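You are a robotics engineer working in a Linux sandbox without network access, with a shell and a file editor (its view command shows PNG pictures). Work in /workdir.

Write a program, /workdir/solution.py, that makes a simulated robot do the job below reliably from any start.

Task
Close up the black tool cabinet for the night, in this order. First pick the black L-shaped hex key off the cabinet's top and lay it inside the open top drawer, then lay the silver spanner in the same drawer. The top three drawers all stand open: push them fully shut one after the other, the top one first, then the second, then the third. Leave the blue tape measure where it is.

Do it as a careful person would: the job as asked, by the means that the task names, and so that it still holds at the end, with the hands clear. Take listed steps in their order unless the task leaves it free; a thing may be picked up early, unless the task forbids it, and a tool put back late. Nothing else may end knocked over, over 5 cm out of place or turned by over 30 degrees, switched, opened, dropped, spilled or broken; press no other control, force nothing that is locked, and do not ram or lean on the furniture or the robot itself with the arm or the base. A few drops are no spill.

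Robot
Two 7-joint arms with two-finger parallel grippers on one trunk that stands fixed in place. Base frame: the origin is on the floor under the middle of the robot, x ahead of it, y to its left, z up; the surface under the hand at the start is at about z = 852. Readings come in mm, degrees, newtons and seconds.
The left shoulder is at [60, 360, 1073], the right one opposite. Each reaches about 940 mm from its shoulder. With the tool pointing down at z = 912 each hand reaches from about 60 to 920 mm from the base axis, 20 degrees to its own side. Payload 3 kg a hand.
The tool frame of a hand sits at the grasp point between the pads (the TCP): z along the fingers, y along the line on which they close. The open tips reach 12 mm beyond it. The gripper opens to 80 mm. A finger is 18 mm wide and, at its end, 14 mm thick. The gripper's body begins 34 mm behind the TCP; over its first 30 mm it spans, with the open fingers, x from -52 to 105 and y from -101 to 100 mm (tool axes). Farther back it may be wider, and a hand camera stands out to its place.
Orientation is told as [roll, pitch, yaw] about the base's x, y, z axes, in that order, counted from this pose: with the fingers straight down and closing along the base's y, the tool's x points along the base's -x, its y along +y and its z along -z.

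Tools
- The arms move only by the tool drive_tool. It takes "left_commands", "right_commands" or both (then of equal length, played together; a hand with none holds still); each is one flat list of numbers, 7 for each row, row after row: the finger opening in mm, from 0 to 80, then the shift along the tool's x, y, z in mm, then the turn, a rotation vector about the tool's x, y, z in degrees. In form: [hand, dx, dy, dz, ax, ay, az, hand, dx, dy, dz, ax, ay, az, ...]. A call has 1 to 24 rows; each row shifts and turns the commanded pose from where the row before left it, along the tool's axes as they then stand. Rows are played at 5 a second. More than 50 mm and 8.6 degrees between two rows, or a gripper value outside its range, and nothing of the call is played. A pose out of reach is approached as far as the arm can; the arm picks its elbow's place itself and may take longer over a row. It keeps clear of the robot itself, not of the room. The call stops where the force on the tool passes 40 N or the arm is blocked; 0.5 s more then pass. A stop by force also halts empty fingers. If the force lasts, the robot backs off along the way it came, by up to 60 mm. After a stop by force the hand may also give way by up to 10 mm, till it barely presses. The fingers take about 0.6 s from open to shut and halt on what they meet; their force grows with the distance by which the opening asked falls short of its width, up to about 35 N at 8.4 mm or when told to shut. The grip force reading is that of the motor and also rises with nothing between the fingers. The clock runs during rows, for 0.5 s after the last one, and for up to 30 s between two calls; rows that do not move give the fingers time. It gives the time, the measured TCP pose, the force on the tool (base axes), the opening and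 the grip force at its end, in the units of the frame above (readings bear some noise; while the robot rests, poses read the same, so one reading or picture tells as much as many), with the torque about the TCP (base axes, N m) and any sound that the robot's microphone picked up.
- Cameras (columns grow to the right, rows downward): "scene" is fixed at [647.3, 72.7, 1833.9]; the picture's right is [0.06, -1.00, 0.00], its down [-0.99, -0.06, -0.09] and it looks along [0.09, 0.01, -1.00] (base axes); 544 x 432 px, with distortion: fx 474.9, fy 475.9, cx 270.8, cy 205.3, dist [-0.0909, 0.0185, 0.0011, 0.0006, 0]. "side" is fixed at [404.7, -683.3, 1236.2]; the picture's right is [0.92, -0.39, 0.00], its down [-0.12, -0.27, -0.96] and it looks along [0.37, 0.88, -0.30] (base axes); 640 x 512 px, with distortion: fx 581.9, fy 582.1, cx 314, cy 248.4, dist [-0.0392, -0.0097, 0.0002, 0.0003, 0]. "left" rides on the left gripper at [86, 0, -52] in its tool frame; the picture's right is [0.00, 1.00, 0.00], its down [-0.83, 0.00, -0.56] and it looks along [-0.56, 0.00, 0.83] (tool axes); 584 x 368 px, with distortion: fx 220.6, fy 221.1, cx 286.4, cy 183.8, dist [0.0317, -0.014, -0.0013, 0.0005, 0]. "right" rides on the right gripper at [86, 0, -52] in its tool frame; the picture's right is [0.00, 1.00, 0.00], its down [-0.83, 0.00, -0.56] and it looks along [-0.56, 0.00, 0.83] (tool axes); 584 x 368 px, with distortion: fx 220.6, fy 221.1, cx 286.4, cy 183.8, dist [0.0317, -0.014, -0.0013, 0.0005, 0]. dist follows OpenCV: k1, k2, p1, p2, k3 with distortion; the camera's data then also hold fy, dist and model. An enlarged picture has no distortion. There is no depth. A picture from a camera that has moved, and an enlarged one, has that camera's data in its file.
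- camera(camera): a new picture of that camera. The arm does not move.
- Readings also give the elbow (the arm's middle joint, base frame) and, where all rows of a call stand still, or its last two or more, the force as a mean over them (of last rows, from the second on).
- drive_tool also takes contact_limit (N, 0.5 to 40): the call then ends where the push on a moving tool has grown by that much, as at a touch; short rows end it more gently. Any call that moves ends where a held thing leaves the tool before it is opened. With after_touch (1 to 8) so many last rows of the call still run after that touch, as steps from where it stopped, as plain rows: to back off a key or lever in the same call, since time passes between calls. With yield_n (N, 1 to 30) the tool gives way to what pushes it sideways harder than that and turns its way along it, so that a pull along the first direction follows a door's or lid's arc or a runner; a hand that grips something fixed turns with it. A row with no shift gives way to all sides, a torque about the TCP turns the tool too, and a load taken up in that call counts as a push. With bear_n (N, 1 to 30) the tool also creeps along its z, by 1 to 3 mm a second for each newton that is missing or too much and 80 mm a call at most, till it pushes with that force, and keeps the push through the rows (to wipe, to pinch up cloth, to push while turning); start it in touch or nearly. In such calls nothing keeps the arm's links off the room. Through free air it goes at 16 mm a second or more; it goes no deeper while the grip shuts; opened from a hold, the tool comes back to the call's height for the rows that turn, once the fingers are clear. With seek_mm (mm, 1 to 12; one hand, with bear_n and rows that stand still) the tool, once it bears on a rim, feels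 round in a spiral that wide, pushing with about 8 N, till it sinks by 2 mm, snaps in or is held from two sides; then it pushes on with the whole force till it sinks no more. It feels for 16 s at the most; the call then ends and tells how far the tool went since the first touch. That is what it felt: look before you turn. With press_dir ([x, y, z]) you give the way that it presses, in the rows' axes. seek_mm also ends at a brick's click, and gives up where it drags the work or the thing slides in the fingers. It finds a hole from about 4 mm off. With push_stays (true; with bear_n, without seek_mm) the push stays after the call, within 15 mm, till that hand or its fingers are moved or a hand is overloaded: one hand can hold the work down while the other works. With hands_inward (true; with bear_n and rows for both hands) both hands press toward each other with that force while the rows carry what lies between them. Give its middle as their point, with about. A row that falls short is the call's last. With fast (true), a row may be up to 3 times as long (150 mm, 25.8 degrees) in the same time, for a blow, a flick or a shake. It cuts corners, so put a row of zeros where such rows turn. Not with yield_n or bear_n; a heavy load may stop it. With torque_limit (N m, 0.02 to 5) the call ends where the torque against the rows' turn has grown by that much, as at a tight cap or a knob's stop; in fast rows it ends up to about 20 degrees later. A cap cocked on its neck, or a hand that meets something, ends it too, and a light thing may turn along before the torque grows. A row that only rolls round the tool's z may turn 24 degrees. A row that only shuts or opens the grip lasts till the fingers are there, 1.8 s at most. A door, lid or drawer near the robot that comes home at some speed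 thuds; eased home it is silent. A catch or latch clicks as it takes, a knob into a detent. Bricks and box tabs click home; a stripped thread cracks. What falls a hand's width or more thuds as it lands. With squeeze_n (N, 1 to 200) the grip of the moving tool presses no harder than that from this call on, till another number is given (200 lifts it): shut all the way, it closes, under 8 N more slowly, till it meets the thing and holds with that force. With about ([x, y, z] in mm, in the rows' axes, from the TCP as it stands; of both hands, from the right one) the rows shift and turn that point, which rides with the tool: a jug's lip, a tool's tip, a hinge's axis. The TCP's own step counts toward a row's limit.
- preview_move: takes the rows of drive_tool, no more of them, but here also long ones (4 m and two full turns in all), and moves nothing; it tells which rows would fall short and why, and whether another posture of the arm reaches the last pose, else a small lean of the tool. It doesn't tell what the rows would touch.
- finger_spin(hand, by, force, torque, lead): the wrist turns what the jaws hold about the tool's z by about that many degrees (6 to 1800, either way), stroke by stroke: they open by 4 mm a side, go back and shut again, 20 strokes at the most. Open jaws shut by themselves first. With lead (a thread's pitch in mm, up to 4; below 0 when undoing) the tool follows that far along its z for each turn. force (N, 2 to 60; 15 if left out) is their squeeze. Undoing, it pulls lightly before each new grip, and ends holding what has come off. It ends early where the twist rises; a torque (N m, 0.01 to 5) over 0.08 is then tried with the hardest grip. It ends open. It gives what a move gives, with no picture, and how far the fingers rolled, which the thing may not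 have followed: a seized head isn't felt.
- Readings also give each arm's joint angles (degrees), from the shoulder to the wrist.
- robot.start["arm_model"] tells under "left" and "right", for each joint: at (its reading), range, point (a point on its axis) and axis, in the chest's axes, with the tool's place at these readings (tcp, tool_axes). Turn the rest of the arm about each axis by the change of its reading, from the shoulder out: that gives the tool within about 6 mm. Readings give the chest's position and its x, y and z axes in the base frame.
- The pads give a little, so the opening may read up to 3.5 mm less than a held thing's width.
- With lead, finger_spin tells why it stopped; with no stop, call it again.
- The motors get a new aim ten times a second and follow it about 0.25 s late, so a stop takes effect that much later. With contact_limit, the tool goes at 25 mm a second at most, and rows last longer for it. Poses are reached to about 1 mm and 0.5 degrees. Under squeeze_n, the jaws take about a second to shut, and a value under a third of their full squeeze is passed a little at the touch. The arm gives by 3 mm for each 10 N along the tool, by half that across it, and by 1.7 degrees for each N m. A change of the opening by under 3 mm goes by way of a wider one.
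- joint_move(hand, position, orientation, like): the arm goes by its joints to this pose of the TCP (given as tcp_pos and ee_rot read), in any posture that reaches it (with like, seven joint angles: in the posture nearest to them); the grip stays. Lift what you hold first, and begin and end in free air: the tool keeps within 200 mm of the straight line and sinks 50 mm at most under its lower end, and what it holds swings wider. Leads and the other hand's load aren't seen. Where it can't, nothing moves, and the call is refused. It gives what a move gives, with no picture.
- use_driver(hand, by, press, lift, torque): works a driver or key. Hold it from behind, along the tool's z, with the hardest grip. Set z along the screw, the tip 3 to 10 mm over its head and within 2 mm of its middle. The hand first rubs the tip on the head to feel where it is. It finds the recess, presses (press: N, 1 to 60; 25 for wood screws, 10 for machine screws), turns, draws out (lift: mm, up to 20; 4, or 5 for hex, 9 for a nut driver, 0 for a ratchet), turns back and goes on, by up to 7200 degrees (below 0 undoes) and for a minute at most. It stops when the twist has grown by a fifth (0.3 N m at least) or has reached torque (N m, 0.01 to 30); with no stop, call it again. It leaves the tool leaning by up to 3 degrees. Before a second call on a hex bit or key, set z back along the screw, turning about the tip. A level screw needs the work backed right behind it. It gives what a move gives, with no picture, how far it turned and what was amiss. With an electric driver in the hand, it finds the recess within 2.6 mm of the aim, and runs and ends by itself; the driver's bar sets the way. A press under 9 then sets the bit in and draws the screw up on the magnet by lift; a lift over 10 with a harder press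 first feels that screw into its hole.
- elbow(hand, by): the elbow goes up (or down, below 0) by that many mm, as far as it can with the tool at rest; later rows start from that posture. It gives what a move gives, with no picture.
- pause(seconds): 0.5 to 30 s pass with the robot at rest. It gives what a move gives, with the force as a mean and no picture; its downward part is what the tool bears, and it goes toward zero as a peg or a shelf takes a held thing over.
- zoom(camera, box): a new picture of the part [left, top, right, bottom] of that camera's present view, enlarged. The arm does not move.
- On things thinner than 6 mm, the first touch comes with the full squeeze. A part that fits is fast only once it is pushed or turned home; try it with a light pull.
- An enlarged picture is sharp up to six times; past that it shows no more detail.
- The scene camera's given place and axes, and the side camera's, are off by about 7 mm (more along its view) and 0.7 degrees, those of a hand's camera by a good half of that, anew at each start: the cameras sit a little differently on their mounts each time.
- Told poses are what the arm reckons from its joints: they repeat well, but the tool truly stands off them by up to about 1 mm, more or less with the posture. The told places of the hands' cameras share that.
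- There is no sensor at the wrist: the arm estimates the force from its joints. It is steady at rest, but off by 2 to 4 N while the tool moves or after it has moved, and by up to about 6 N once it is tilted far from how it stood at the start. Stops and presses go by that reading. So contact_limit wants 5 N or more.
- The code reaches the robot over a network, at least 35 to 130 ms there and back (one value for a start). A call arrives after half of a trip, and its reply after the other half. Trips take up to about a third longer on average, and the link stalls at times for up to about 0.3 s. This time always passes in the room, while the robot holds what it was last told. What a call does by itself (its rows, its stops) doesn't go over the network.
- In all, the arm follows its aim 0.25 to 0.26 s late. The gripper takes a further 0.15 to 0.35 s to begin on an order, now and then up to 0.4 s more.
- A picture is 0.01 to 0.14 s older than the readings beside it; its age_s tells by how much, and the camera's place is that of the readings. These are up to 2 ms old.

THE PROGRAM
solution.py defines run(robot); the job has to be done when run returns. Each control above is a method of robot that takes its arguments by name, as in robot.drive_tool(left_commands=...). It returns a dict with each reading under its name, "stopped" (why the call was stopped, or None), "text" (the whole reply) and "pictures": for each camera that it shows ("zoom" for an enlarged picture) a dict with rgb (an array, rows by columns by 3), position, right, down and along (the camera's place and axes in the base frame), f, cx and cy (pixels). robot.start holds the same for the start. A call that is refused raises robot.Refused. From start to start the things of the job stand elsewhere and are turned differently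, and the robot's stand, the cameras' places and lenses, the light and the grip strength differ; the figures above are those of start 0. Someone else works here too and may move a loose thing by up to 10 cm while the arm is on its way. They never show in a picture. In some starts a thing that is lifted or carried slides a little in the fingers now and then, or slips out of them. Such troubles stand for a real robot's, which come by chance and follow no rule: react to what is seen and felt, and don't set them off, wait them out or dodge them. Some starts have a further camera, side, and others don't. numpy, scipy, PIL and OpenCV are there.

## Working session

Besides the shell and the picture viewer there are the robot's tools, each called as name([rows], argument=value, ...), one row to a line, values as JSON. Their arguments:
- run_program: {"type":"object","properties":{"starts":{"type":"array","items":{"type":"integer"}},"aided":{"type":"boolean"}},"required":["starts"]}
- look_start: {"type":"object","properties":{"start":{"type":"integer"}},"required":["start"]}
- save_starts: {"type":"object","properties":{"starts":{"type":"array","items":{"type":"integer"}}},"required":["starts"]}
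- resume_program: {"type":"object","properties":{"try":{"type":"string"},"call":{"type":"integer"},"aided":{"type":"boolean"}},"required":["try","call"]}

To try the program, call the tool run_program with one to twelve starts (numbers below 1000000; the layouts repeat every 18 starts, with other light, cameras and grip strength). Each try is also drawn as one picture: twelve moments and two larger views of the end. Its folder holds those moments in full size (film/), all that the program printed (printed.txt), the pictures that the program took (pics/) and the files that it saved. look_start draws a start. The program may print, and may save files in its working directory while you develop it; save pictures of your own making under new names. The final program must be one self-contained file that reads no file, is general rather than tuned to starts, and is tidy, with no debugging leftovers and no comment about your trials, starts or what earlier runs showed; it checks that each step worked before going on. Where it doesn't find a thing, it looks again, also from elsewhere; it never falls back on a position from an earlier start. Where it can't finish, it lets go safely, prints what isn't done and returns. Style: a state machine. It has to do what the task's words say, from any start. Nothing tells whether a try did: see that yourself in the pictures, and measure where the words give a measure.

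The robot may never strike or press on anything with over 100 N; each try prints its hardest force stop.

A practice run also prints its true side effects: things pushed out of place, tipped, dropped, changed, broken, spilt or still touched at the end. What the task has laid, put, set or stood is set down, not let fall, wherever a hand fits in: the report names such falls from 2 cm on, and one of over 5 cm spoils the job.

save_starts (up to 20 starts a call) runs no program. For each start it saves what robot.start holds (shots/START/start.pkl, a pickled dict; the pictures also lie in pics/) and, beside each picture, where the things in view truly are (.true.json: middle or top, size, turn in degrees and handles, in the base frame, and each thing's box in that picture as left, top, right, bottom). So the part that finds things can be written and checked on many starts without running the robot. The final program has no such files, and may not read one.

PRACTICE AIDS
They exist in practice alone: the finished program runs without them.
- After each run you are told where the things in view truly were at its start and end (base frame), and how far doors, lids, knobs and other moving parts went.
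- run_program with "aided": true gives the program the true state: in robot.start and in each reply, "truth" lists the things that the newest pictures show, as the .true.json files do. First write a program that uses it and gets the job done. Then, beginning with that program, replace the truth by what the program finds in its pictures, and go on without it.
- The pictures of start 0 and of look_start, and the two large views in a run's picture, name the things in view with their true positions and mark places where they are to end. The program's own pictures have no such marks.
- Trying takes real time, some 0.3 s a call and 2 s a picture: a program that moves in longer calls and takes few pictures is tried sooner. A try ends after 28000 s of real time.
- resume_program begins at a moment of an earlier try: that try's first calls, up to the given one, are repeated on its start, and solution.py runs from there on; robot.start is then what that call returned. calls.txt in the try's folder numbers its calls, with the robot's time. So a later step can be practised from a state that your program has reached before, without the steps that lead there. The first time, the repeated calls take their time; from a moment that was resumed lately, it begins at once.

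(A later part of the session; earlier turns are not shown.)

```bash
cd /workdir/dev; cat src/50_job.py
```

```text
# ---------------------------------------------------------------- the job

class State(Enum):
    LOCATE = auto()        # find the cabinet
    SURVEY = auto()        # measure it closely with a hand's camera
    SEEK = auto()          # find the next thing
    APPROACH = auto()      # plan how to take it, and go over it
    AIM = auto()           # look at it again and come down to just above it
    SLIDE = auto()         # draw it to where it lies flat and the fingers can take it
    PINCH = auto()         # take hold of it
    CARRY = auto()         # lift it and bring it over the drawer
    PUT_BACK = auto()      # set it down where it lay, as its way is blocked
    RECOVER = auto()       # look where it went after it slipped
    WIDEN = auto()         # draw the drawer out further, so that what fell in comes to lie flat, in sight and in reach
    LAY = auto()           # set it down and let go
    CONFIRM = auto()       # see that it lies in the drawer
    SHUT = auto()          # push the next drawer home
    INSPECT = auto()       # withdraw and see that all is shut
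    GIVE_UP = auto()
    END = auto()


class Job:
    """The state machine. Each state has a method of its name, which returns the next state."""

    LOOKOUTS = (("left", 0.0), ("left", 40.0), ("right", -40.0), ("right", 0.0))
    VISITS = {State.LOCATE: 1 + len(LOOKOUTS), State.SURVEY: 3, State.SEEK: 14,
              State.APPROACH: 30, State.AIM: 40, State.SHUT: 4}

    def __init__(self, robot):
        self.rig = Rig(robot)
        self.eyes = Eyes(self.rig)
        self.to_lay, self.to_shut, self.mishaps = [KEY, SPANNER], [0, 1, 2], []
        self.at_work, self.hand = set(HANDS), None
        self.touch, self.failed, self.doubted, self.askew = None, [], None, False
        self.visits, self.misses, self.inspections = Counter(), 0, 0

    def run(self):
        state = State.LOCATE
        while state is not State.END:
            self.visits[state] += 1
            if self.visits[state] > self.VISITS.get(state, 20):
                state = State.GIVE_UP
            try:
                state = getattr(self, state.name.lower())()
            except Exception as trouble:
                print(f"Step {state.name} broke off: {trouble!r}")
                state = State.END if state is State.GIVE_UP else State.GIVE_UP
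        left = ([f"the {shape.name} isn't laid in the drawer" for shape in self.to_lay]
                + [f"the {DRAWERS[index]} drawer isn't shut" for index in self.to_shut])
        if left:
            print("Not done: " + "; ".join(left) + ".", *self.mishaps)
        elif self.mishaps:
            print("The three drawers are shut, but not all is done.", *self.mishaps)
        else:
            print("The hex key and the spanner are laid in the top drawer, and the three drawers are shut.")

    # ------------------------------------------------------------ shared steps

    def planner(self, without=None):
        return Planner(self.rig.cabinet, self.rig.arms, self.eyes.others(without), self.failed)

    def next_step(self):
        self.touch, self.failed, self.doubted, self.askew = None, [], None, False
        self.visits, self.misses = Counter(), 0
        if self.to_lay:
            return State.APPROACH if self.to_lay[0] in self.eyes.things else State.SEEK
        return State.SHUT if self.to_shut else State.INSPECT

    def glide(self, hand, waypoints, swivel):
        """Go along a way by the joints; tells why it stopped early, else None."""
        for pose, lean in self.planner().hops(hand, self.rig.pose(hand), waypoints, swivel):
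            stopped = self.rig.swing(hand, pose, lean)
            if stopped:
                return stopped
        return None

    def park(self, hands):
        for hand in sorted(self.at_work & set(hands)):
            planner = self.planner()
            pose = planner.parking(hand, self.rig.cabinet.from_base(self.eyes.scene.position))
            way = planner.route(hand, self.rig.pose(hand), pose, self.rig.opening[hand])
            if not self.glide(hand, way, (planner.elbow(hand, [pose]) or (0.0,))[0]):
                self.at_work.discard(hand)
            self.rig.rest()

    def travel(self, hand, pose, swivel, opening):
        """Bring an empty hand to a pose, with the other one out of its way; tells whether it got there."""
        self.park(set(HANDS) - {hand})
        self.at_work.add(hand)
        self.hand = hand
        way = self.planner().route(hand, self.rig.pose(hand), pose, max(opening, self.rig.opening[hand]))
        self.rig.grip(hand, min(opening, self.rig.opening[hand]))
        stopped = self.glide(hand, way, swivel)
        self.rig.grip(hand, opening)
        return not stopped and self.rig.trim(hand, pose)

    def withdraw(self):
        """Lift the empty hand straight off the surface under it, and open it for a clear view."""
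        pose = self.rig.pose(self.hand)
        lifted = shifted(pose, z=max(HOVER_UP, TOP_Z + tip_drop(pose[4]) + HOVER_UP - pose[2]))
        self.rig.move(self.hand, [lifted, backed(lifted, HOVER_BACK)] if pose[2] > TOP_Z else [lifted], step=12.0)
        self.rig.grip(self.hand, 80.0)
        self.rig.rest()

    def let_go(self, pose):
        """Ease the held thing off the surface that it has touched, release it there and withdraw."""
        self.rig.move(self.hand, [shifted(pose, z=self.rig.pose(self.hand)[2] + 1.0 - pose[2])])
        self.rig.grip(self.hand, self.touch.width + RELEASE)
        self.withdraw()

    def choose(self, like=None):
        """A touch like the given one, else a pinch, else a slide; a thing that may lie askew is slid first."""
        thing = self.eyes.things[self.to_lay[0]]
        planner = self.planner(without=thing.shape)
        picks, slides = partial(planner.picks, thing), partial(planner.slides, thing, askew=self.askew)
        first, second = (slides, picks) if self.askew else (picks, slides)
        again = like and not (self.askew and like.width) and (picks if like.width else slides)(like)
        touches = again or first() or second()
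        return touches[0] if touches else None

    def holding(self):
        if not (self.touch and self.touch.width) or self.rig.opening[self.hand]:
            return False
        return self.touch.width - 5.0 < self.rig.gap(self.hand) < self.touch.width + 4.0

    def has_fallen(self):
        """Whether the next thing was lifted before, and so may lie anyhow."""
        return self.visits[State.CARRY] > 0

    def borne_out(self, thing):
        """Whether a new sighting puts the thing where a doubted one did."""
        return self.doubted is not None and self.doubted is not thing and self.doubted.apart(thing) < 8.0

    # ------------------------------------------------------------ finding the cabinet and the things

    def locate(self):
        """Look from above and, where that didn't serve, round the room with the hands' cameras."""
        if self.visits[State.LOCATE] == 1:
            self.rig.refer_to(search_cabinet(self.eyes.scene)[1])
            self.park(HANDS)
            views = [self.eyes.look("scene"), self.eyes.scene]
            self.eyes.scene = views[0]
        else:
            hand, yaw = self.LOOKOUTS[self.visits[State.LOCATE] - 2]
            place = self.rig.cabinet.from_base((400.0, 180.0 * SIDE[hand], 1230.0))
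            self.travel(hand, np.array([*place, yaw - self.rig.cabinet.yaw, 0.0]), 0.0, 80.0)
            views = [self.eyes.look(hand)]
        for view in views:
            score, cabinet = search_cabinet(view)
            cabinet.out[0] = measure_opening(view, cabinet, 0)
            if score > 2.5 and cabinet.out[0]:
                self.eyes.survey.begin(cabinet)
                self.eyes.measure(view, 20.0 if view.camera == "scene" else 30.0, with_drawer=True)
                return State.SURVEY
        return State.LOCATE

    def survey(self):
        """Look back over the front rim at the drawer."""
        choices = itertools.product(HANDS, ((0.0, 155.0), (30.0, 125.0)), (-240.0, -150.0, -50.0, 50.0, 150.0, 240.0))
        stands = self.planner().stands((hand, np.array([a, b, TRAVEL_Z - 10.0, -SIDE[hand] * yaw, 0.0]))
                                       for hand, (a, yaw), b in choices)
        elsewhere = [stand for stand in stands if self.rig.miss(*stand[:2]) > 40.0]
        for hand, pose, swivel in elsewhere[self.visits[State.SURVEY] - 1:][:1]:
            if self.travel(hand, pose, swivel, 80.0):
                self.eyes.measure(self.eyes.look(hand), 25.0, with_drawer=True)
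                if self.eyes.survey.doubt[3] < 2.0:
                    return State.SEEK
        return State.SURVEY

    def seek(self):
        """Search the whole top and the drawer: from above and, where that didn't serve, with a hand's camera."""
        wanted, out, fell = self.to_lay[0], self.rig.cabinet.out[0], self.has_fallen()
        surfaces = ((TOP_Z, 0.0, DEPTH), (FLOOR_Z, -out, 0.0))
        self.misses += 1
        if self.misses % 2:
            self.park(HANDS)
            for z, a0, a1 in surfaces:
                if self.eyes.scan(self.eyes.close_up(a0, a1, z), wanted, z, ((a0 + a1) / 2, 0.0), HALF_WIDTH):
                    return State.APPROACH
            self.askew = fell and any(self.eyes.scan_change(wanted, z, ((a0 + a1) / 2, 0.0)) for z, a0, a1 in surfaces)
            return State.APPROACH if self.askew else State.SEEK
        for a, b in ((130.0, 190.0), (130.0, 0.0), (130.0, -190.0), (-130.0, -150.0), (-130.0, 150.0)):
            stands = (stand for back in (0.0, 60.0, 120.0) for stand in self.planner().stands(
                (hand, np.array([a - back, b, TRAVEL_Z + 20.0, yaw, 34.0]))
                for hand in HANDS for yaw in (135.0, 180.0, 225.0)))
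            for hand, pose, swivel in itertools.islice(stands, 1):
                if self.travel(hand, pose, swivel, 80.0):
                    view = self.eyes.look(hand)
                    self.eyes.measure(view, 8.0)
                    if any(self.eyes.scan(view, wanted, z, (a + 50.0, b), 260.0) for z, _, _ in surfaces):
                        return State.APPROACH
        last = self.eyes.things.pop(wanted, None)
        return State.WIDEN if fell and not (last and last.z == TOP_Z) else State.SEEK

    # ------------------------------------------------------------ laying a thing in the drawer

    def approach(self):
        self.touch = touch = self.choose()
        if touch is None:
            self.failed = []
            return State.WIDEN if self.eyes.things[self.to_lay[0]].z == FLOOR_Z else State.SEEK
        if self.travel(touch.hand, touch.hover, touch.swivel, 80.0):
            return State.AIM
        self.failed.append(touch)
        return State.APPROACH

    def aim(self):
        hand, planned, old = self.hand, self.touch, self.eyes.things[self.to_lay[0]]
        view = self.eyes.look(hand)
        self.eyes.measure(view, 8.0)
        if self.eyes.scan(view, old.shape, old.z, old.middle, 200.0):
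            self.misses = 0
        elif planned and self.has_fallen():
            self.askew = True
        elif not self.borne_out(old):
            self.doubted = old
            return State.SEEK
        self.touch = touch = planned and self.choose(like=planned)
        if not (touch and touch.resembles(planned)):
            self.failed += [planned] if planned else []
            return State.APPROACH
        if not self.rig.reaches(hand, [*touch.approach, *touch.way]):
            self.failed.append(touch)
            return State.APPROACH
        self.rig.grip(hand, touch.opening)
        if self.rig.move(hand, touch.approach[:3], step=12.0, turn_step=4.0) or not self.rig.trim(hand, touch.above):
            self.failed.append(touch)
        elif not touch.width:
            return State.SLIDE
        elif self.askew or self.borne_out(touch.thing) or not self.eyes.has_left(hand, touch.thing):
            return State.PINCH
        self.doubted = touch.thing
        self.rig.move(hand, [touch.hover], step=12.0)
        self.rig.grip(hand, 80.0)
        self.rig.rest()
        return State.AIM

    def slide(self):
        touch, hand = self.touch, self.hand
        height = self.rig.touch_down(hand, touch.pose)
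        if -5.5 < height < 20.0:
            self.rig.move(hand, [shifted(touch.pose, z=height - 1.0)])
            self.rig.move(hand, [shifted(touch.way[0], z=height - 1.0)], step=6.0, turn_step=2.0, contact_limit=20.0)
            self.rig.rest()
            self.eyes.things[touch.thing.shape], self.misses = touch.taken_to(self.rig.pose(hand)), 0
        self.withdraw()
        self.failed.append(touch)
        self.touch, self.askew = None, height >= 4.0
        return State.AIM

    def pinch(self):
        touch, hand = self.touch, self.hand
        if self.rig.touch_down(hand, touch.pose) < 2.8:
            self.rig.grip(hand, 0.0)
            self.rig.rest()
            if self.holding():
                return State.CARRY
            self.rig.grip(hand, touch.opening)
        self.withdraw()
        self.failed.append(touch)
        self.touch, self.doubted, self.askew = None, touch.thing, True
        return State.AIM

    def carry(self):
        touch, hand = self.touch, self.hand
        stopped = self.rig.move(hand, touch.way[:1], step=8.0)
        if not stopped and self.holding():
            stopped = self.glide(hand, touch.way[1:-1], touch.swivel)
        if not stopped and self.holding():
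            stopped = not self.rig.trim(hand, touch.way[-2])
        if not self.holding():
            return State.RECOVER
        return State.PUT_BACK if stopped else State.LAY

    def put_back(self):
        touch, hand = self.touch, self.hand
        pose = self.rig.pose(hand)
        self.failed.append(touch)
        for waypoint in (shifted(pose, z=touch.way[0][2] - pose[2]), touch.way[0]):
            if self.rig.move(hand, [waypoint], step=12.0, turn_step=4.0) and self.holding():
                return State.GIVE_UP
            if not self.holding():
                return State.RECOVER
        self.rig.touch_down(hand, touch.pose)
        self.let_go(touch.pose)
        return State.AIM

    def recover(self):
        shape, place = self.to_lay[0], self.rig.pose(self.hand)[:2]
        del self.eyes.things[shape]
        if self.visits[State.RECOVER] > 1:
            self.failed.append(self.touch)
        self.rig.grip(self.hand, self.touch.width + RELEASE)
        self.withdraw()
        view = self.eyes.look(self.hand)
        levels = (TOP_Z, FLOOR_Z) if place[0] > 0.0 else (FLOOR_Z, TOP_Z)
        return State.APPROACH if any(self.eyes.scan(view, shape, z, place, 230.0) for z in levels) else State.SEEK

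    def widen(self):
        pull = self.visits[State.WIDEN] < 4 and self.planner().pull()
        if not pull:
            shape = self.to_lay.pop(0)
            where = "lies in the drawer as it fell" if shape in self.eyes.things else "wasn't seen again"
            self.mishaps.append(f"The {shape.name} left the hand and {where}.")
            return self.next_step()
        hand, (above, behind, end), swivel = pull
        if self.travel(hand, above, swivel, 0.0) and self.rig.reaches(hand, [behind, end]):
            if not self.rig.move(hand, [behind], step=5.0, contact_limit=8.0):
                self.rig.move(hand, [end], step=4.0, contact_limit=22.0)
                self.rig.rest()
                pose = self.rig.pose(hand)
                self.eyes.note_pull(max(0.0, PANEL + 9.0 - pose[0] - self.rig.cabinet.out[0]))
                self.rig.move(hand, [shifted(pose, a=12.0)], step=6.0)
            self.withdraw()
        self.misses = 0
        return State.SEEK

    def lay(self):
        touch, berth = self.touch, self.touch.way[-1]
        height = self.rig.touch_down(self.hand, berth)
        if not self.holding():
            return State.RECOVER
        if height > 15.0:
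            return State.PUT_BACK
        self.let_go(berth)
        self.eyes.things[touch.thing.shape] = replace(touch.taken_to(berth), z=FLOOR_Z)
        return State.CONFIRM

    def confirm(self):
        laid = self.eyes.things[self.to_lay[0]]
        if not self.eyes.scan(self.eyes.look(self.hand), laid.shape, FLOOR_Z, laid.middle, 130.0):
            self.park(HANDS)
            view = self.eyes.close_up(-self.rig.cabinet.out[0], 0.0, FLOOR_Z)
            if not self.eyes.scan(view, laid.shape, FLOOR_Z, laid.middle, 200.0):
                return State.SEEK
        self.to_lay.pop(0)
        return self.next_step()

    # ------------------------------------------------------------ shutting the drawers

    def shut(self):
        index, cabinet = self.to_shut[0], self.rig.cabinet
        if index or self.failed:
            cabinet.out[index] = measure_opening(self.eyes.look("scene"), cabinet, index) or cabinet.out[index]
        self.eyes.things = {shape: thing for shape, thing in self.eyes.things.items() if thing.z == TOP_Z}
        pushes = self.planner().pushes(index, self.hand)
        if not pushes:
            return State.GIVE_UP
        push, hand = pushes[0], pushes[0].hand
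        self.failed.append(push)
        if not (self.travel(hand, push.stations[0], push.swivel, 0.0) and self.rig.reaches(hand, push.stations[1:])):
            return State.SHUT
        quick = np.linspace(push.length, 20.0, int(push.length / 15.0) + 2)[1:]
        if not self.rig.follow(hand, [push.pose(out) for out in quick], contact_limit=22.0):
            self.rig.follow(hand, [push.pose(out) for out in np.arange(18.5, -11.0, -1.25)], contact_limit=15.0)
        self.rig.rest()
        end = self.rig.pose(hand)
        left = push.pose(0.0)[0] - end[0]
        self.rig.move(hand, [shifted(end, a=-70.0)], step=12.0)
        self.rig.rest()
        if left > 5.0:
            cabinet.out[index] = left
            return State.SHUT
        cabinet.out[self.to_shut.pop(0)] = 0.0
        return self.next_step()

    def inspect(self):
        self.park(HANDS)
        view, cabinet = self.eyes.look("scene"), self.rig.cabinet
        cabinet.out = [measure_opening(view, cabinet, index) or 0.0 for index in range(3)]
        self.to_shut = [index for index in range(3) if cabinet.out[index]]
        self.inspections += 1
        return self.next_step() if self.to_shut and self.inspections < 3 else State.END

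    def give_up(self):
        """Set down whatever is held, where it came from or else on what is under it, and withdraw."""
        if self.holding():
            self.put_back()
        if self.holding():
            pose = self.rig.pose(self.hand)
            floor = shifted(pose, z=FLOOR_Z + tip_drop(pose[4]) - pose[2])
            self.rig.touch_down(self.hand, floor)
            self.let_go(floor)
        self.park(HANDS)
        return State.END


def run(robot):
    Job(robot).run()
```

```bash
cd /workdir/dev; cat src/34_things.py
```

```text
class Stencil:
    """How a flat thing looks from above: strokes (x0, y0, x1, y1, radius) less holes.

    It is brighter or darker than the ground by the given contrast at least. A dark bar may
    have a shining top facet, which is filled in up to the given width.
    """

    def __init__(self, shape, strokes, holes, contrast, facet=0, mirrors=(1.0,)):
        self.shape, self.facet, self.mirrors = shape, facet, mirrors
        self.tone, self.least = np.sign(contrast), abs(contrast)
        points = np.stack(np.meshgrid(np.arange(-100.0, 115.0), np.arange(-50.0, 51.0)), axis=-1).reshape(-1, 2)
        distances = np.array([self.distance(points, stroke) for stroke in strokes])
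        outside = np.max([distances.min(axis=0), *(-self.distance(points, hole) for hole in holes)], axis=0)
        near = outside < 6.0
        self.points, self.inside, zones = points[near], outside[near] < 0.0, distances.argmin(axis=0)[near]
        self.weights = np.where(self.inside, 1.0 / self.inside.sum(), -1.0 / (~self.inside).sum())
        x0, y0, x1, y1, _ = np.array(strokes)[zones].T
        left = (x1 - x0) * (self.points[:, 1] - y0) > (y1 - y0) * (self.points[:, 0] - x0)
        self.bodies = [(zones == zone) & self.inside for zone in range(len(strokes))]
        self.flanks = [[flank for side in (left, ~left) if (flank := (zones == zone) & ~self.inside & side).any()]
                       for zone in range(len(strokes))]

    @staticmethod
    def distance(points, stroke):
        offsets, run = points - stroke[:2], np.subtract(stroke[2:4], stroke[:2])
        share = np.clip(offsets @ run / max(run @ run, 1.0), 0.0, 1.0)
        return np.linalg.norm(offsets - share[:, None] * run, axis=1) - stroke[4]

    def layers(self, view, cabinet, chart, z, anywhere=False):
        """A surface's tones, counted upward toward the thing's own, and which of its cells are in sight."""
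        points = chart.points(z + 5.0)
        pixels = view.project(cabinet.to_base(points))
        shown = anywhere or cabinet.shows(points, cabinet.from_base(view.position))
        known = (shown & (sample(view.free, pixels) > 0.99)).astype(np.float32)
        tones = float(self.tone) * np.log(sample(cv2.GaussianBlur(view.grey, (0, 0), 0.7), pixels) / 30.0 + 0.2)
        tones = np.where(known > 0.0, tones, cv2.blur(tones * known, (61, 61)) / (cv2.blur(known, (61, 61)) + 1e-3))
        if self.facet:
            disc = cv2.getStructuringElement(cv2.MORPH_ELLIPSE, (self.facet, self.facet))
            tones = cv2.morphologyEx(cv2.GaussianBlur(tones, (0, 0), 0.7), cv2.MORPH_CLOSE, disc)
        return tones, known

    def relief(self, tones, known):
        """By how much each cell stands out from the ground round it."""
        ground = cv2.medianBlur(np.clip(55.0 * tones + 128.5, 0.0, 255.0).astype(np.uint8), 35 if self.facet else 51)
        return np.clip(tones - (ground.astype(np.float32) - 128.0) / 55.0, 0.0, 6.0 * self.least) * known

    def candidates(self, chart, relief, z):
        """The few places where the stencil fits best on a coarse grid."""
        coarse, half, found = cv2.pyrDown(relief), 50, []
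        for mirror, yaw in itertools.product(self.mirrors, np.arange(0.0, 360.0, 5.0)):
            points = turn((self.points - self.shape.balance) * (1.0, mirror), yaw)
            cells = np.round(points / (2.0 * chart.cell)).astype(int) + half
            kernel = np.zeros((2 * half + 1, 2 * half + 1), np.float32)
            np.add.at(kernel, tuple(cells.T), self.weights)
            fit = cv2.filter2D(coarse, -1, kernel, borderType=cv2.BORDER_CONSTANT)
            row, column = np.unravel_index(fit.argmax(), fit.shape)
            at = chart.places[2 * row, 2 * column] - turn(np.multiply(self.shape.balance, (1.0, mirror)), yaw)
            found.append(Thing(self.shape, at, yaw, z, mirror, float(fit.max())))
        best = []
        for thing in sorted(found, key=lambda each: -each.score):
            if len(best) < 6 and all(thing.apart(other) > 20.0 for other in best):
                best.append(thing)
        return best

    def under(self, chart, layer, thing):
        """A layer's values at the stencil's points."""
        return sample(layer, ((thing.spot(self.points) - chart.places[0, 0]) / chart.cell)[None, :, ::-1])[0]

    def contrasts(self, chart, tones, known, thing):
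        """How well each stroke in sight stands out from both its sides; 1 is just credible."""
        tones, seen = self.under(chart, tones, thing), self.under(chart, known, thing) > 0.9
        steps = [tones[body & seen].mean() - max(tones[flank & seen].mean() for flank in flanks)
                 for body, flanks in zip(self.bodies, self.flanks)
                 if seen[body].mean() > 0.4 and all(seen[flank].mean() > 0.2 for flank in flanks)]
        return [6.0 * np.tanh(step / (6.0 * self.least)) for step in steps]

    def settle(self, chart, relief, known, rough):
        """Fit a candidate closely."""
        def changed(change):
            return rough.moved(rough.middle, change[:2], change[2])

        def misfit(change):
            return 1e-3 * self.least * (change @ change) - self.under(chart, relief, changed(change)) @ weights

        weights = self.weights * self.under(chart, known, rough)
        options = {"initial_simplex": np.r_[[[-0.5] * 3], 2.0 * np.eye(3)], "xatol": 0.1, "fatol": 1.0}
        return changed(minimize(misfit, np.zeros(3), method="Nelder-Mead", options=options).x)

    def find(self, view, cabinet, z, middle, reach):
        """The best match on a surface round a place, or None. It is scored by its faintest stroke above all."""
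        chart, matches = Chart(middle, reach, 1.0), []
        tones, known = self.layers(view, cabinet, chart, z)
        relief = self.relief(tones, known)
        for rough in self.candidates(chart, relief, z) if known.sum() > 2000.0 else ():
            thing = self.settle(chart, relief, known, rough)
            contrasts = self.contrasts(chart, tones, known, thing)
            share = len(contrasts) / len(self.bodies)
            if share > 0.6 and cabinet.has_room_for(thing):
                thing.score = share ** 1.5 * (min(contrasts) + np.mean(contrasts)) / 2
                matches.append(thing)
        return max(matches, key=lambda thing: thing.score, default=None)

    def find_new(self, before, after, cabinet, z, middle, drawn):
        """Where the thing roughly lies, however it fell, or None: it stands out in a picture and didn't before.

        The surface has come toward the robot by drawn between the two pictures.
        """
        chart = Chart(middle, HALF_WIDTH, 1.0)
        tones, known = self.layers(after, cabinet, chart, z + 3.0, anywhere=True)
        old, knew = self.layers(before, cabinet, Chart(chart.middle + (drawn, 0.0), HALF_WIDTH, 1.0), z + 3.0, True)
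        change = np.maximum(tones - old - np.median(tones - old), 0.0) * knew
        thing = self.candidates(chart, np.minimum(self.relief(tones, known), change), z)[0]
        fits = thing.middle[0] > -3.0 if z == TOP_Z else cabinet.has_room_for(thing)
        return thing if fits and thing.score > 0.5 * self.least else None

    def has_left(self, view, cabinet, thing):
        """Whether a picture shows that the thing no longer lies where it did."""
        chart = Chart(thing.middle, 125.0, 1.0)
        contrasts = self.contrasts(chart, *self.layers(view, cabinet, chart, thing.z), thing)
        return bool(contrasts) and np.mean(contrasts) < 0.7


STENCILS = {
    KEY: Stencil(KEY, ((0, 0, 50, 0, 4.8), (50, 0, 100, 0, 4.8), (0, 8, 0, 36, 4.8)),
                 (), -0.09, facet=9, mirrors=(1.0, -1.0)),
    SPANNER: Stencil(SPANNER, ((-76, 0, -76, 0, 11.0), (-64, 0, -4, 0, 5.8), (-4, 0, 56, 0, 6.8), (73, 0, 73, 0, 15.0)),
                     ((-76, 0, -76, 0, 6.3), (77, 0, 95, 0, 6.5)), 0.12)}


def draw_tape(chart, z, eye, tape):
    """The tape measure's blue side discs and button, as an eye sees them against a level plane."""
    def drum(*rings):
        angles = np.radians(np.arange(0.0, 360.0, 20.0))
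        return [(radius * np.cos(angle) - 2.5, side * y, 33.0 + radius * np.sin(angle))
                for radius, y in rings for angle in angles]

    side, image = np.sign(turn(eye[:2] - tape.at, -tape.yaw)[1]), np.zeros(chart.places.shape[:2], np.float32)
    far_disc, near_disc = drum((25.5, -15.0), (24.5, -18.0)), drum((25.5, 15.0), (24.5, 18.0))
    case, label = drum((26.0, -15.0), (32.5, -10.0), (32.5, 10.0), (26.0, 15.0)), drum((14.0, 18.0))
    button = [(x, y, height) for x, height in ((13.0, 66.0), (24.0, 66.0), (29.0, 56.0)) for y in (-7.0, 7.0)]
    for blue, points in ((1.0, far_disc), (0.0, case), (1.0, near_disc), (0.3, label), (1.0, button)):
        points = turn(points, tape.yaw) + (*tape.at, tape.z)
        places = eye[:2] + (points[:, :2] - eye[:2]) * (z - eye[2]) / (points[:, 2:] - eye[2])
        cells = np.round(16.0 * (places - chart.places[0, 0]) / chart.cell).astype(np.int32)
        cv2.fillConvexPoly(image, cv2.convexHull(cells[:, ::-1].copy()), blue, shift=4)
    return cv2.GaussianBlur(image, (0, 0), 1.2)


def find_tape(view, cabinet):
    """The tape measure on the cabinet's top; a score of 1 is just credible."""
    z, eye, chart = TOP_Z + 45.0, cabinet.from_base(view.position), Chart((DEPTH / 2, 0.0), HALF_WIDTH, 3.0)
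    colours = np.log(cv2.GaussianBlur(view.rgb, (0, 0), 0.8) + 12.0)
    blue = colours[..., 2] - (colours[..., 0] + colours[..., 1]) / 2
    pixels = view.project(cabinet.to_base(chart.points(z)))
    known = (sample(view.free, pixels) > 0.99) & (np.abs(chart.places[..., 0] - DEPTH / 2) < DEPTH / 2)
    if known.sum() < 300 or eye[2] < z + 60.0:
        return None
    cast = np.median(sample(blue, pixels)[known])
    blue = (np.clip((blue - cast - 0.12) / 0.25, 0.0, 1.0) * view.free).astype(np.float32)
    mass, at = chart.peak(cv2.blur(sample(blue, pixels) * known, (19, 19)), 0.0)
    if mass < 0.03:
        return None
    tape = Thing(TAPE, at, 0.0)
    for angles in (np.arange(0.0, 360.0, 10.0), np.arange(-20.0, 21.0, 4.0)):
        wide, close, fits = Chart(tape.at, 135.0, 1.5), Chart(tape.at, 99.0, 1.5), []
        seen = sample(blue, view.project(cabinet.to_base(wide.points(z))))
        for yaw in tape.yaw + angles:
            fit = cv2.matchTemplate(seen, draw_tape(close, z, eye, Thing(TAPE, tape.at, yaw)), cv2.TM_CCORR_NORMED)
            shift = (np.array(np.unravel_index(fit.argmax(), fit.shape)) - wide.half + close.half) * wide.cell
            fits.append(Thing(TAPE, tape.at + shift, yaw, score=float(fit.max()) / 0.6))
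        tape = max(fits, key=lambda each: each.score)
    return tape
```

```bash
cd /workdir/dev; cat key.sh; ./key.sh 026_start13 | grep -n -i force; ./key.sh 026_start8 200 300
```

```text
#!/bin/bash
# key.sh RUN from to : the gist of a log
sed -n "${2:-1},${3:-9999}p" ../runs/$1/log.txt | grep -E '^==|PLAN|TOUCH|NEW|DROP|HAS_LEFT|pic[0-9]+ camera (left|right)|force|REFUSED|preview|broke' | sed -E 's/ call[0-9]+//; s/#[0-9]+ pic[0-9]+ camera //; s/ sw[-0-9.]+//; s/ F\[[^]]*\]//; s/ q\[[^]]*\]//' | awk '/^==/{printf "\n%s",$2; next}{$1=$1; printf " | %s",$0}' | cut -c1-${4:-230}; echo
22:CARRY | #121 t189 l J p[-15.4 -45.7 947.7 -15.0 0.1] g0.0 dq[3 -3 0 7 0 -4 2] stopped (left hand): the force on the tool passed its limit at 40 N

CARRY | DROP at a-46 step20
RECOVER | left key[-92 9 857]y-77 ner[128 -157 964]y-118
SEEK | NEW False 0.77 hex key s0.1 [-116 33] 280 z960 err[21.4 -2.0] -3.0 | NEW True 2.52 hex key s0.2 [-122 54] 285 z852 err[-0.7 0.2] 2.0
APPROACH | PLAN SLIDE left [-108 0 873 -45 0] open0.0 cost53 -> [-62 20 873 -1 0] n1 14.0s
AIM | left key[-92 9 857]y-77 ner[128 -157 964]y-118 | PLAN SLIDE left [-108 0 873 -45 0] open0.0 cost53 -> [-62 20 873 -1 0] n1 2.0s
SLIDE | TOUCH 0.5
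AIM | left key[-58 34 857]y-43 ner[128 -157 964]y-118
APPROACH | PLAN pick left [-87 38 865 -222 10] open35.0 cost31 -> [-117 -40 865 -192 10] n3 1.3s
AIM | left key[-58 34 857]y-43 ner[128 -157 964]y-118 | PLAN pick left [-88 39 865 -223 10] open43.0 cost27 -> [-117 -40 865 -192 10] n3 0.2s | left key[-58 34 857]y-43 ner[128 -157 964]y-118 | HAS_LEFT False hex key s4.8 [-106 56
PINCH | TOUCH 0.1
CARRY
LAY | TOUCH 0.2
CONFIRM | left key[-89 -28 857]y-12 ner[128 -157 964]y-118
APPROACH | PLAN SLIDE left [129 -160 983 -74 -20] open0.0 cost22 -> [87 -107 983 -74 -20] n1 3.1s
AIM
```

```bash
cd /workdir/dev; ls ../runs/026_start8; sed -n 195,275p ../runs/026_start8/log.txt | cut -c1-220
```

```text
calls.txt
film
film.png
log.txt
pics
pics.pkl
printed.txt
solution.py
  HAS_LEFT False hex key s4.3 [176 -29] 116 z960 err[5.8 0.0] 0.3
== PINCH t215 call139
  #140 t216 l 4 p[161.0 2.4 976.1 -63.7 0.1] F[1 -1 0] g35.0 q[9 42 -16 71 11 68 -26]   
  #141 t219 l 15 p[161.4 1.9 972.3 -63.7 0.2] F[-0 0 0] g34.7 q[9 43 -16 71 11 68 -26]  stopped in row 12 (left hand): CONTACT 
  TOUCH 0.3 F[-0.1 0.3 -0.1]
  #143 t222 l 3 p[161.5 2.1 972.3 -63.7 0.1] F[0 1 -0] g8.2 q[9 43 -16 71 11 68 -26]   
== CARRY t223 call144
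  #145 t224 l 4 p[161.1 2.2 1004.1 -63.7 0.2] F[0 1 -1] g8.2 q[8 42 -16 68 11 72 -25]   
  #146 t225 l 1 p[160.6 1.6 1004.1 -63.7 -0.3] F[0 0 -1] g8.2 q[9 41 -16 69 11 71 -25]   
  #147 t226 l J p[85.3 -33.1 1004.4 -33.5 0.2] F[2 -1 -0] g8.2 q[19 36 -19 79 12 68 10] dq[-0 0 -0 -0 0 0 -0]  
  #148 t229 l 10 p[-70.9 -0.8 1003.1 -11.9 -0.2] F[0 -0 0] g23.1 q[34 14 -22 112 6 55 43]   ['heard: thud']
  #150 t232 l 3 p[-70.8 -0.9 1003.0 -12.0 -0.2] F[1 -0 0] g0.0 q[34 14 -22 112 6 55 43]   
  DROP at a-46 step20
== RECOVER t232 call151
  #152 t234 l 3 p[-70.8 -0.9 1003.0 -12.0 -0.2] F[0 -0 -0] g30.9 q[34 14 -22 112 6 55 43]   
  #153 t236 l 9 p[-71.1 -0.6 1102.3 -11.9 -0.4] F[0 -0 -1] g30.9 q[34 8 -22 104 3 68 45]   
  #154 t238 l 3 p[-71.1 -0.6 1102.1 -11.9 -0.4] F[0 -0 -1] g79.9 q[34 8 -22 104 3 68 45]   
  #156 pic22 camera left key[-92 9 857]y-77 ner[128 -157 964]y-118
  FIND hex key s3.6 [-120 53] 283 z852 err[1.6 1.0] -0.1
  FIND tape measure s0.8 [329 46] 0 z960 err[53.2 4.8] 180.0
  FIND None
  FIND None
== SEEK t239 call156
  #157 t242 l J p[-76.6 113.7 1135.7 -18.0 -0.2] F[-0 -1 2] g79.9 q[7 -10 1 121 0 69 34] dq[-1 0 1 0 0 -0 -0]  
  #158 t244 l J p[-82.3 228.3 1169.9 -24.0 -0.2] F[1 -2 0] g79.9 q[-2 -27 0 131 -0 75 20] dq[-0 -0 0 0 -0 -0 0]  
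  #159 t245 l J p[-87.3 342.9 1203.2 -30.0 -0.1] F[-0 -1 0] g79.9 q[-15 -40 0 136 0 84 -0] dq[-0 0 0 -0 0 -0 -0]  
  #161 pic23 zoom scene key[-92 9 857]y-77 ner[128 -157 964]y-118
  FIND tape measure s1.5 [380 50] 180 z960 err[2.2 1.8] -0.0
  FIND spanner s3.7 [127 -156] 241 z960 err[-0.4 -0.7] -0.5
  FIND None
  #162 pic24 zoom scene key[-92 9 857]y-77 ner[128 -157 964]y-118
  FIND hex key s2.3 [-120 53] 283 z852 err[1.0 0.4] -0.3
  #163 pic25 camera scene key[-92 9 857]y-77 ner[128 -157 964]y-118
  NEW False 0.77 hex key s0.1 [-116 33] 280 z960 err[21.4 -2.0] -3.0
  #164 pic26 camera scene key[-92 9 857]y-77 ner[128 -157 964]y-118
  NEW True 2.52 hex key s0.2 [-122 54] 285 z852 err[-0.7 0.2] 2.0
== APPROACH t246 call164
  PLAN SLIDE left [-108 0 873 -45 0] sw15.0 open0.0 cost53 -> [-62 20 873 -1 0] n1 14.0s
  #165 t264 l J p[-92.5 257.2 1145.8 -33.9 0.0] F[0 -0 0] g79.9 q[-4 -31 0 138 0 73 8] dq[-0 -0 0 -0 -0 0 -0]  
  #166 t265 l J p[-97.3 170.9 1087.7 -37.5 0.2] F[1 -1 1] g79.9 q[5 -18 0 136 0 63 13] dq[-0 0 0 -0 0 0 -0]  
  #167 t267 l J p[-102.6 86.1 1029.5 -41.1 0.3] F[2 0 -0] g79.9 q[8 -4 4 129 0 55 15] dq[-4 0 4 -0 0 0 -0]  
  #168 t268 l J p[-107.4 0.0 972.3 -45.0 0.0] F[-0 -0 1] g79.9 q[35 13 -19 118 6 50 13] dq[-2 -0 2 -0 -0 -0 0]  
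== AIM t269 call169
  #170 pic27 camera left key[-92 9 857]y-77 ner[128 -157 964]y-118
  CAB [-0.2 -0.8 -0.0 1.5] doubt [0.6 0.9 0.2 1.1] [17, 26] [-3.0 1.8 4.8 -0.1 0.1 0.2]
  FIND hex key s4.0 [-121 53] 283 z852 err[1.1 0.1] -0.4
  PLAN SLIDE left [-108 0 873 -45 0] sw15.0 open0.0 cost53 -> [-62 20 873 -1 0] n1 2.0s
  #172 t274 l 3 p[-107.4 -0.1 972.3 -45.0 -0.1] F[-0 -0 0] g0.0 q[35 13 -19 118 6 50 13]   
  #173 t276 l 9 p[-107.6 0.2 896.9 -45.0 0.0] F[1 -1 0] g0.0 q[34 20 -17 120 9 41 10]   
== SLIDE t277 call174
  #175 t278 l 4 p[-107.8 0.3 876.9 -45.0 0.0] F[0 -1 1] g0.0 q[33 22 -17 120 10 38 10]   
  #176 t281 l 15 p[-107.7 -0.1 873.5 -45.0 0.0] F[0 -1 1] g0.0 q[33 23 -16 120 10 38 10]  stopped in row 10 (left hand): CONTACT 
  TOUCH 0.5 F[0.6 -1.0 0.7]
  #178 t283 l 1 p[-107.7 -0.2 873.5 -45.0 -0.1] F[0 -1 3] g0.0 q[33 23 -16 120 10 38 10]   
  #179 t288 l 22 p[-62.2 20.0 873.5 -1.1 -0.1] F[-0 -2 3] g0.0 q[36 25 -24 119 16 39 46]   
  #181 t291 l 11 p[-62.2 19.9 994.4 -1.2 -0.1] F[1 -1 -1] g0.0 q[38 13 -27 115 7 53 51]   
  #182 t293 l 3 p[-62.1 20.2 994.2 -1.2 -0.1] F[0 -1 0] g79.9 q[38 13 -27 116 7 53 51]   
== AIM t294 call183
  #184 pic28 camera left key[-58 34 857]y-43 ner[128 -157 964]y-118
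  CAB [-0.3 -0.8 -0.0 1.5] doubt [0.6 0.9 0.2 1.1] [26, 26] [-3.1 1.8 4.8 -0.1 0.1 0.2]
  FIND hex key s3.8 [-105 54] 318 z852 err[1.9 0.6] 0.6
== APPROACH t294 call184
  PLAN pick left [-87 38 865 -222 10] sw0.0 open35.0 cost31 -> [-117 -40 865 -192 10] n3 1.3s
  #185 t298 l J p[-96.5 45.8 994.6 -1.3 0.1] F[1 -0 1] g79.9 q[15 5 -1 124 0 51 57] dq[1 0 -1 -0 0 0 -0]  
  #186 t299 l J p[-96.4 46.3 990.2 -33.0 1.4] F[1 -0 -0] g79.9 q[13 6 0 124 1 52 25] dq[0 0 -0 -0 0 0 -0]  
  #187 t300 l J p[-96.7 45.9 985.2 -64.6 2.7] F[1 -1 0] g79.9 q[12 7 2 123 -1 53 -6] dq[-2 -0 2 0 -0 -0 0]  
  #188 t302 l J p[-97.2 46.4 980.5 -96.2 4.1] F[1 -1 -0] g79.9 q[11 8 4 122 -4 53 -35] dq[-4 -0 4 0 -1 -0 0]  
  #189 t303 l J p[-96.7 45.9 977.1 -127.9 5.6] F[0 0 -0] g79.9 q[16 7 -1 123 -6 52 -64] dq[0 -0 -0 -0 0 0 -0]  
  #190 t305 l J p[-97.2 46.1 971.7 -159.3 7.2] F[0 -2 1] g79.9 q[15 6 0 126 -10 46 -92] dq[-2 0 2 -0 -1 -0 0]  
  #191 t306 l J p[-96.5 46.3 968.5 -190.9 8.8] F[0 -1 2] g79.9 q[13 5 2 130 -11 39 -123] dq[-4 -0 4 0 -1 -0 0]  
  #192 t308 l J p[-96.9 46.0 963.1 -222.4 9.9] F[0 -1 1] g79.9 q[10 4 4 133 -6 33 -159] dq[-5 0 5 -0 -1 0 0]  
== AIM t309 call193
  #194 pic29 camera left key[-58 34 857]y-43 ner[128 -157 964]y-118
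  CAB [-0.3 -0.8 -0.0 1.5] doubt [0.6 0.9 0.2 1.1] [26, 22] [-3.0 1.7 4.8 -0.1 0.1 0.2]
  FIND hex key s4.8 [-106 56] 317 z852 err[-0.1 1.0] -0.3
  PLAN pick left [-88 39 865 -223 10] sw0.0 open43.0 cost27 -> [-117 -40 865 -192 10] n3 0.2s
  #196 t311 l 3 p[-96.7 45.8 963.4 -222.3 9.9] F[1 -2 1] g42.8 q[10 4 4 133 -6 33 -159]   
  #197 t314 l 9 p[-88.0 40.0 888.8 -223.4 10.0] F[1 -0 -1] g42.8 q[14 15 -1 133 -6 23 -160]   
  #199 pic30 camera left key[-58 34 857]y-43 ner[128 -157 964]y-118
  HAS_LEFT False hex key s4.8 [-106 56] 317 z852 err[-0.1 1.0] -0.3
== PINCH t315 call199
```

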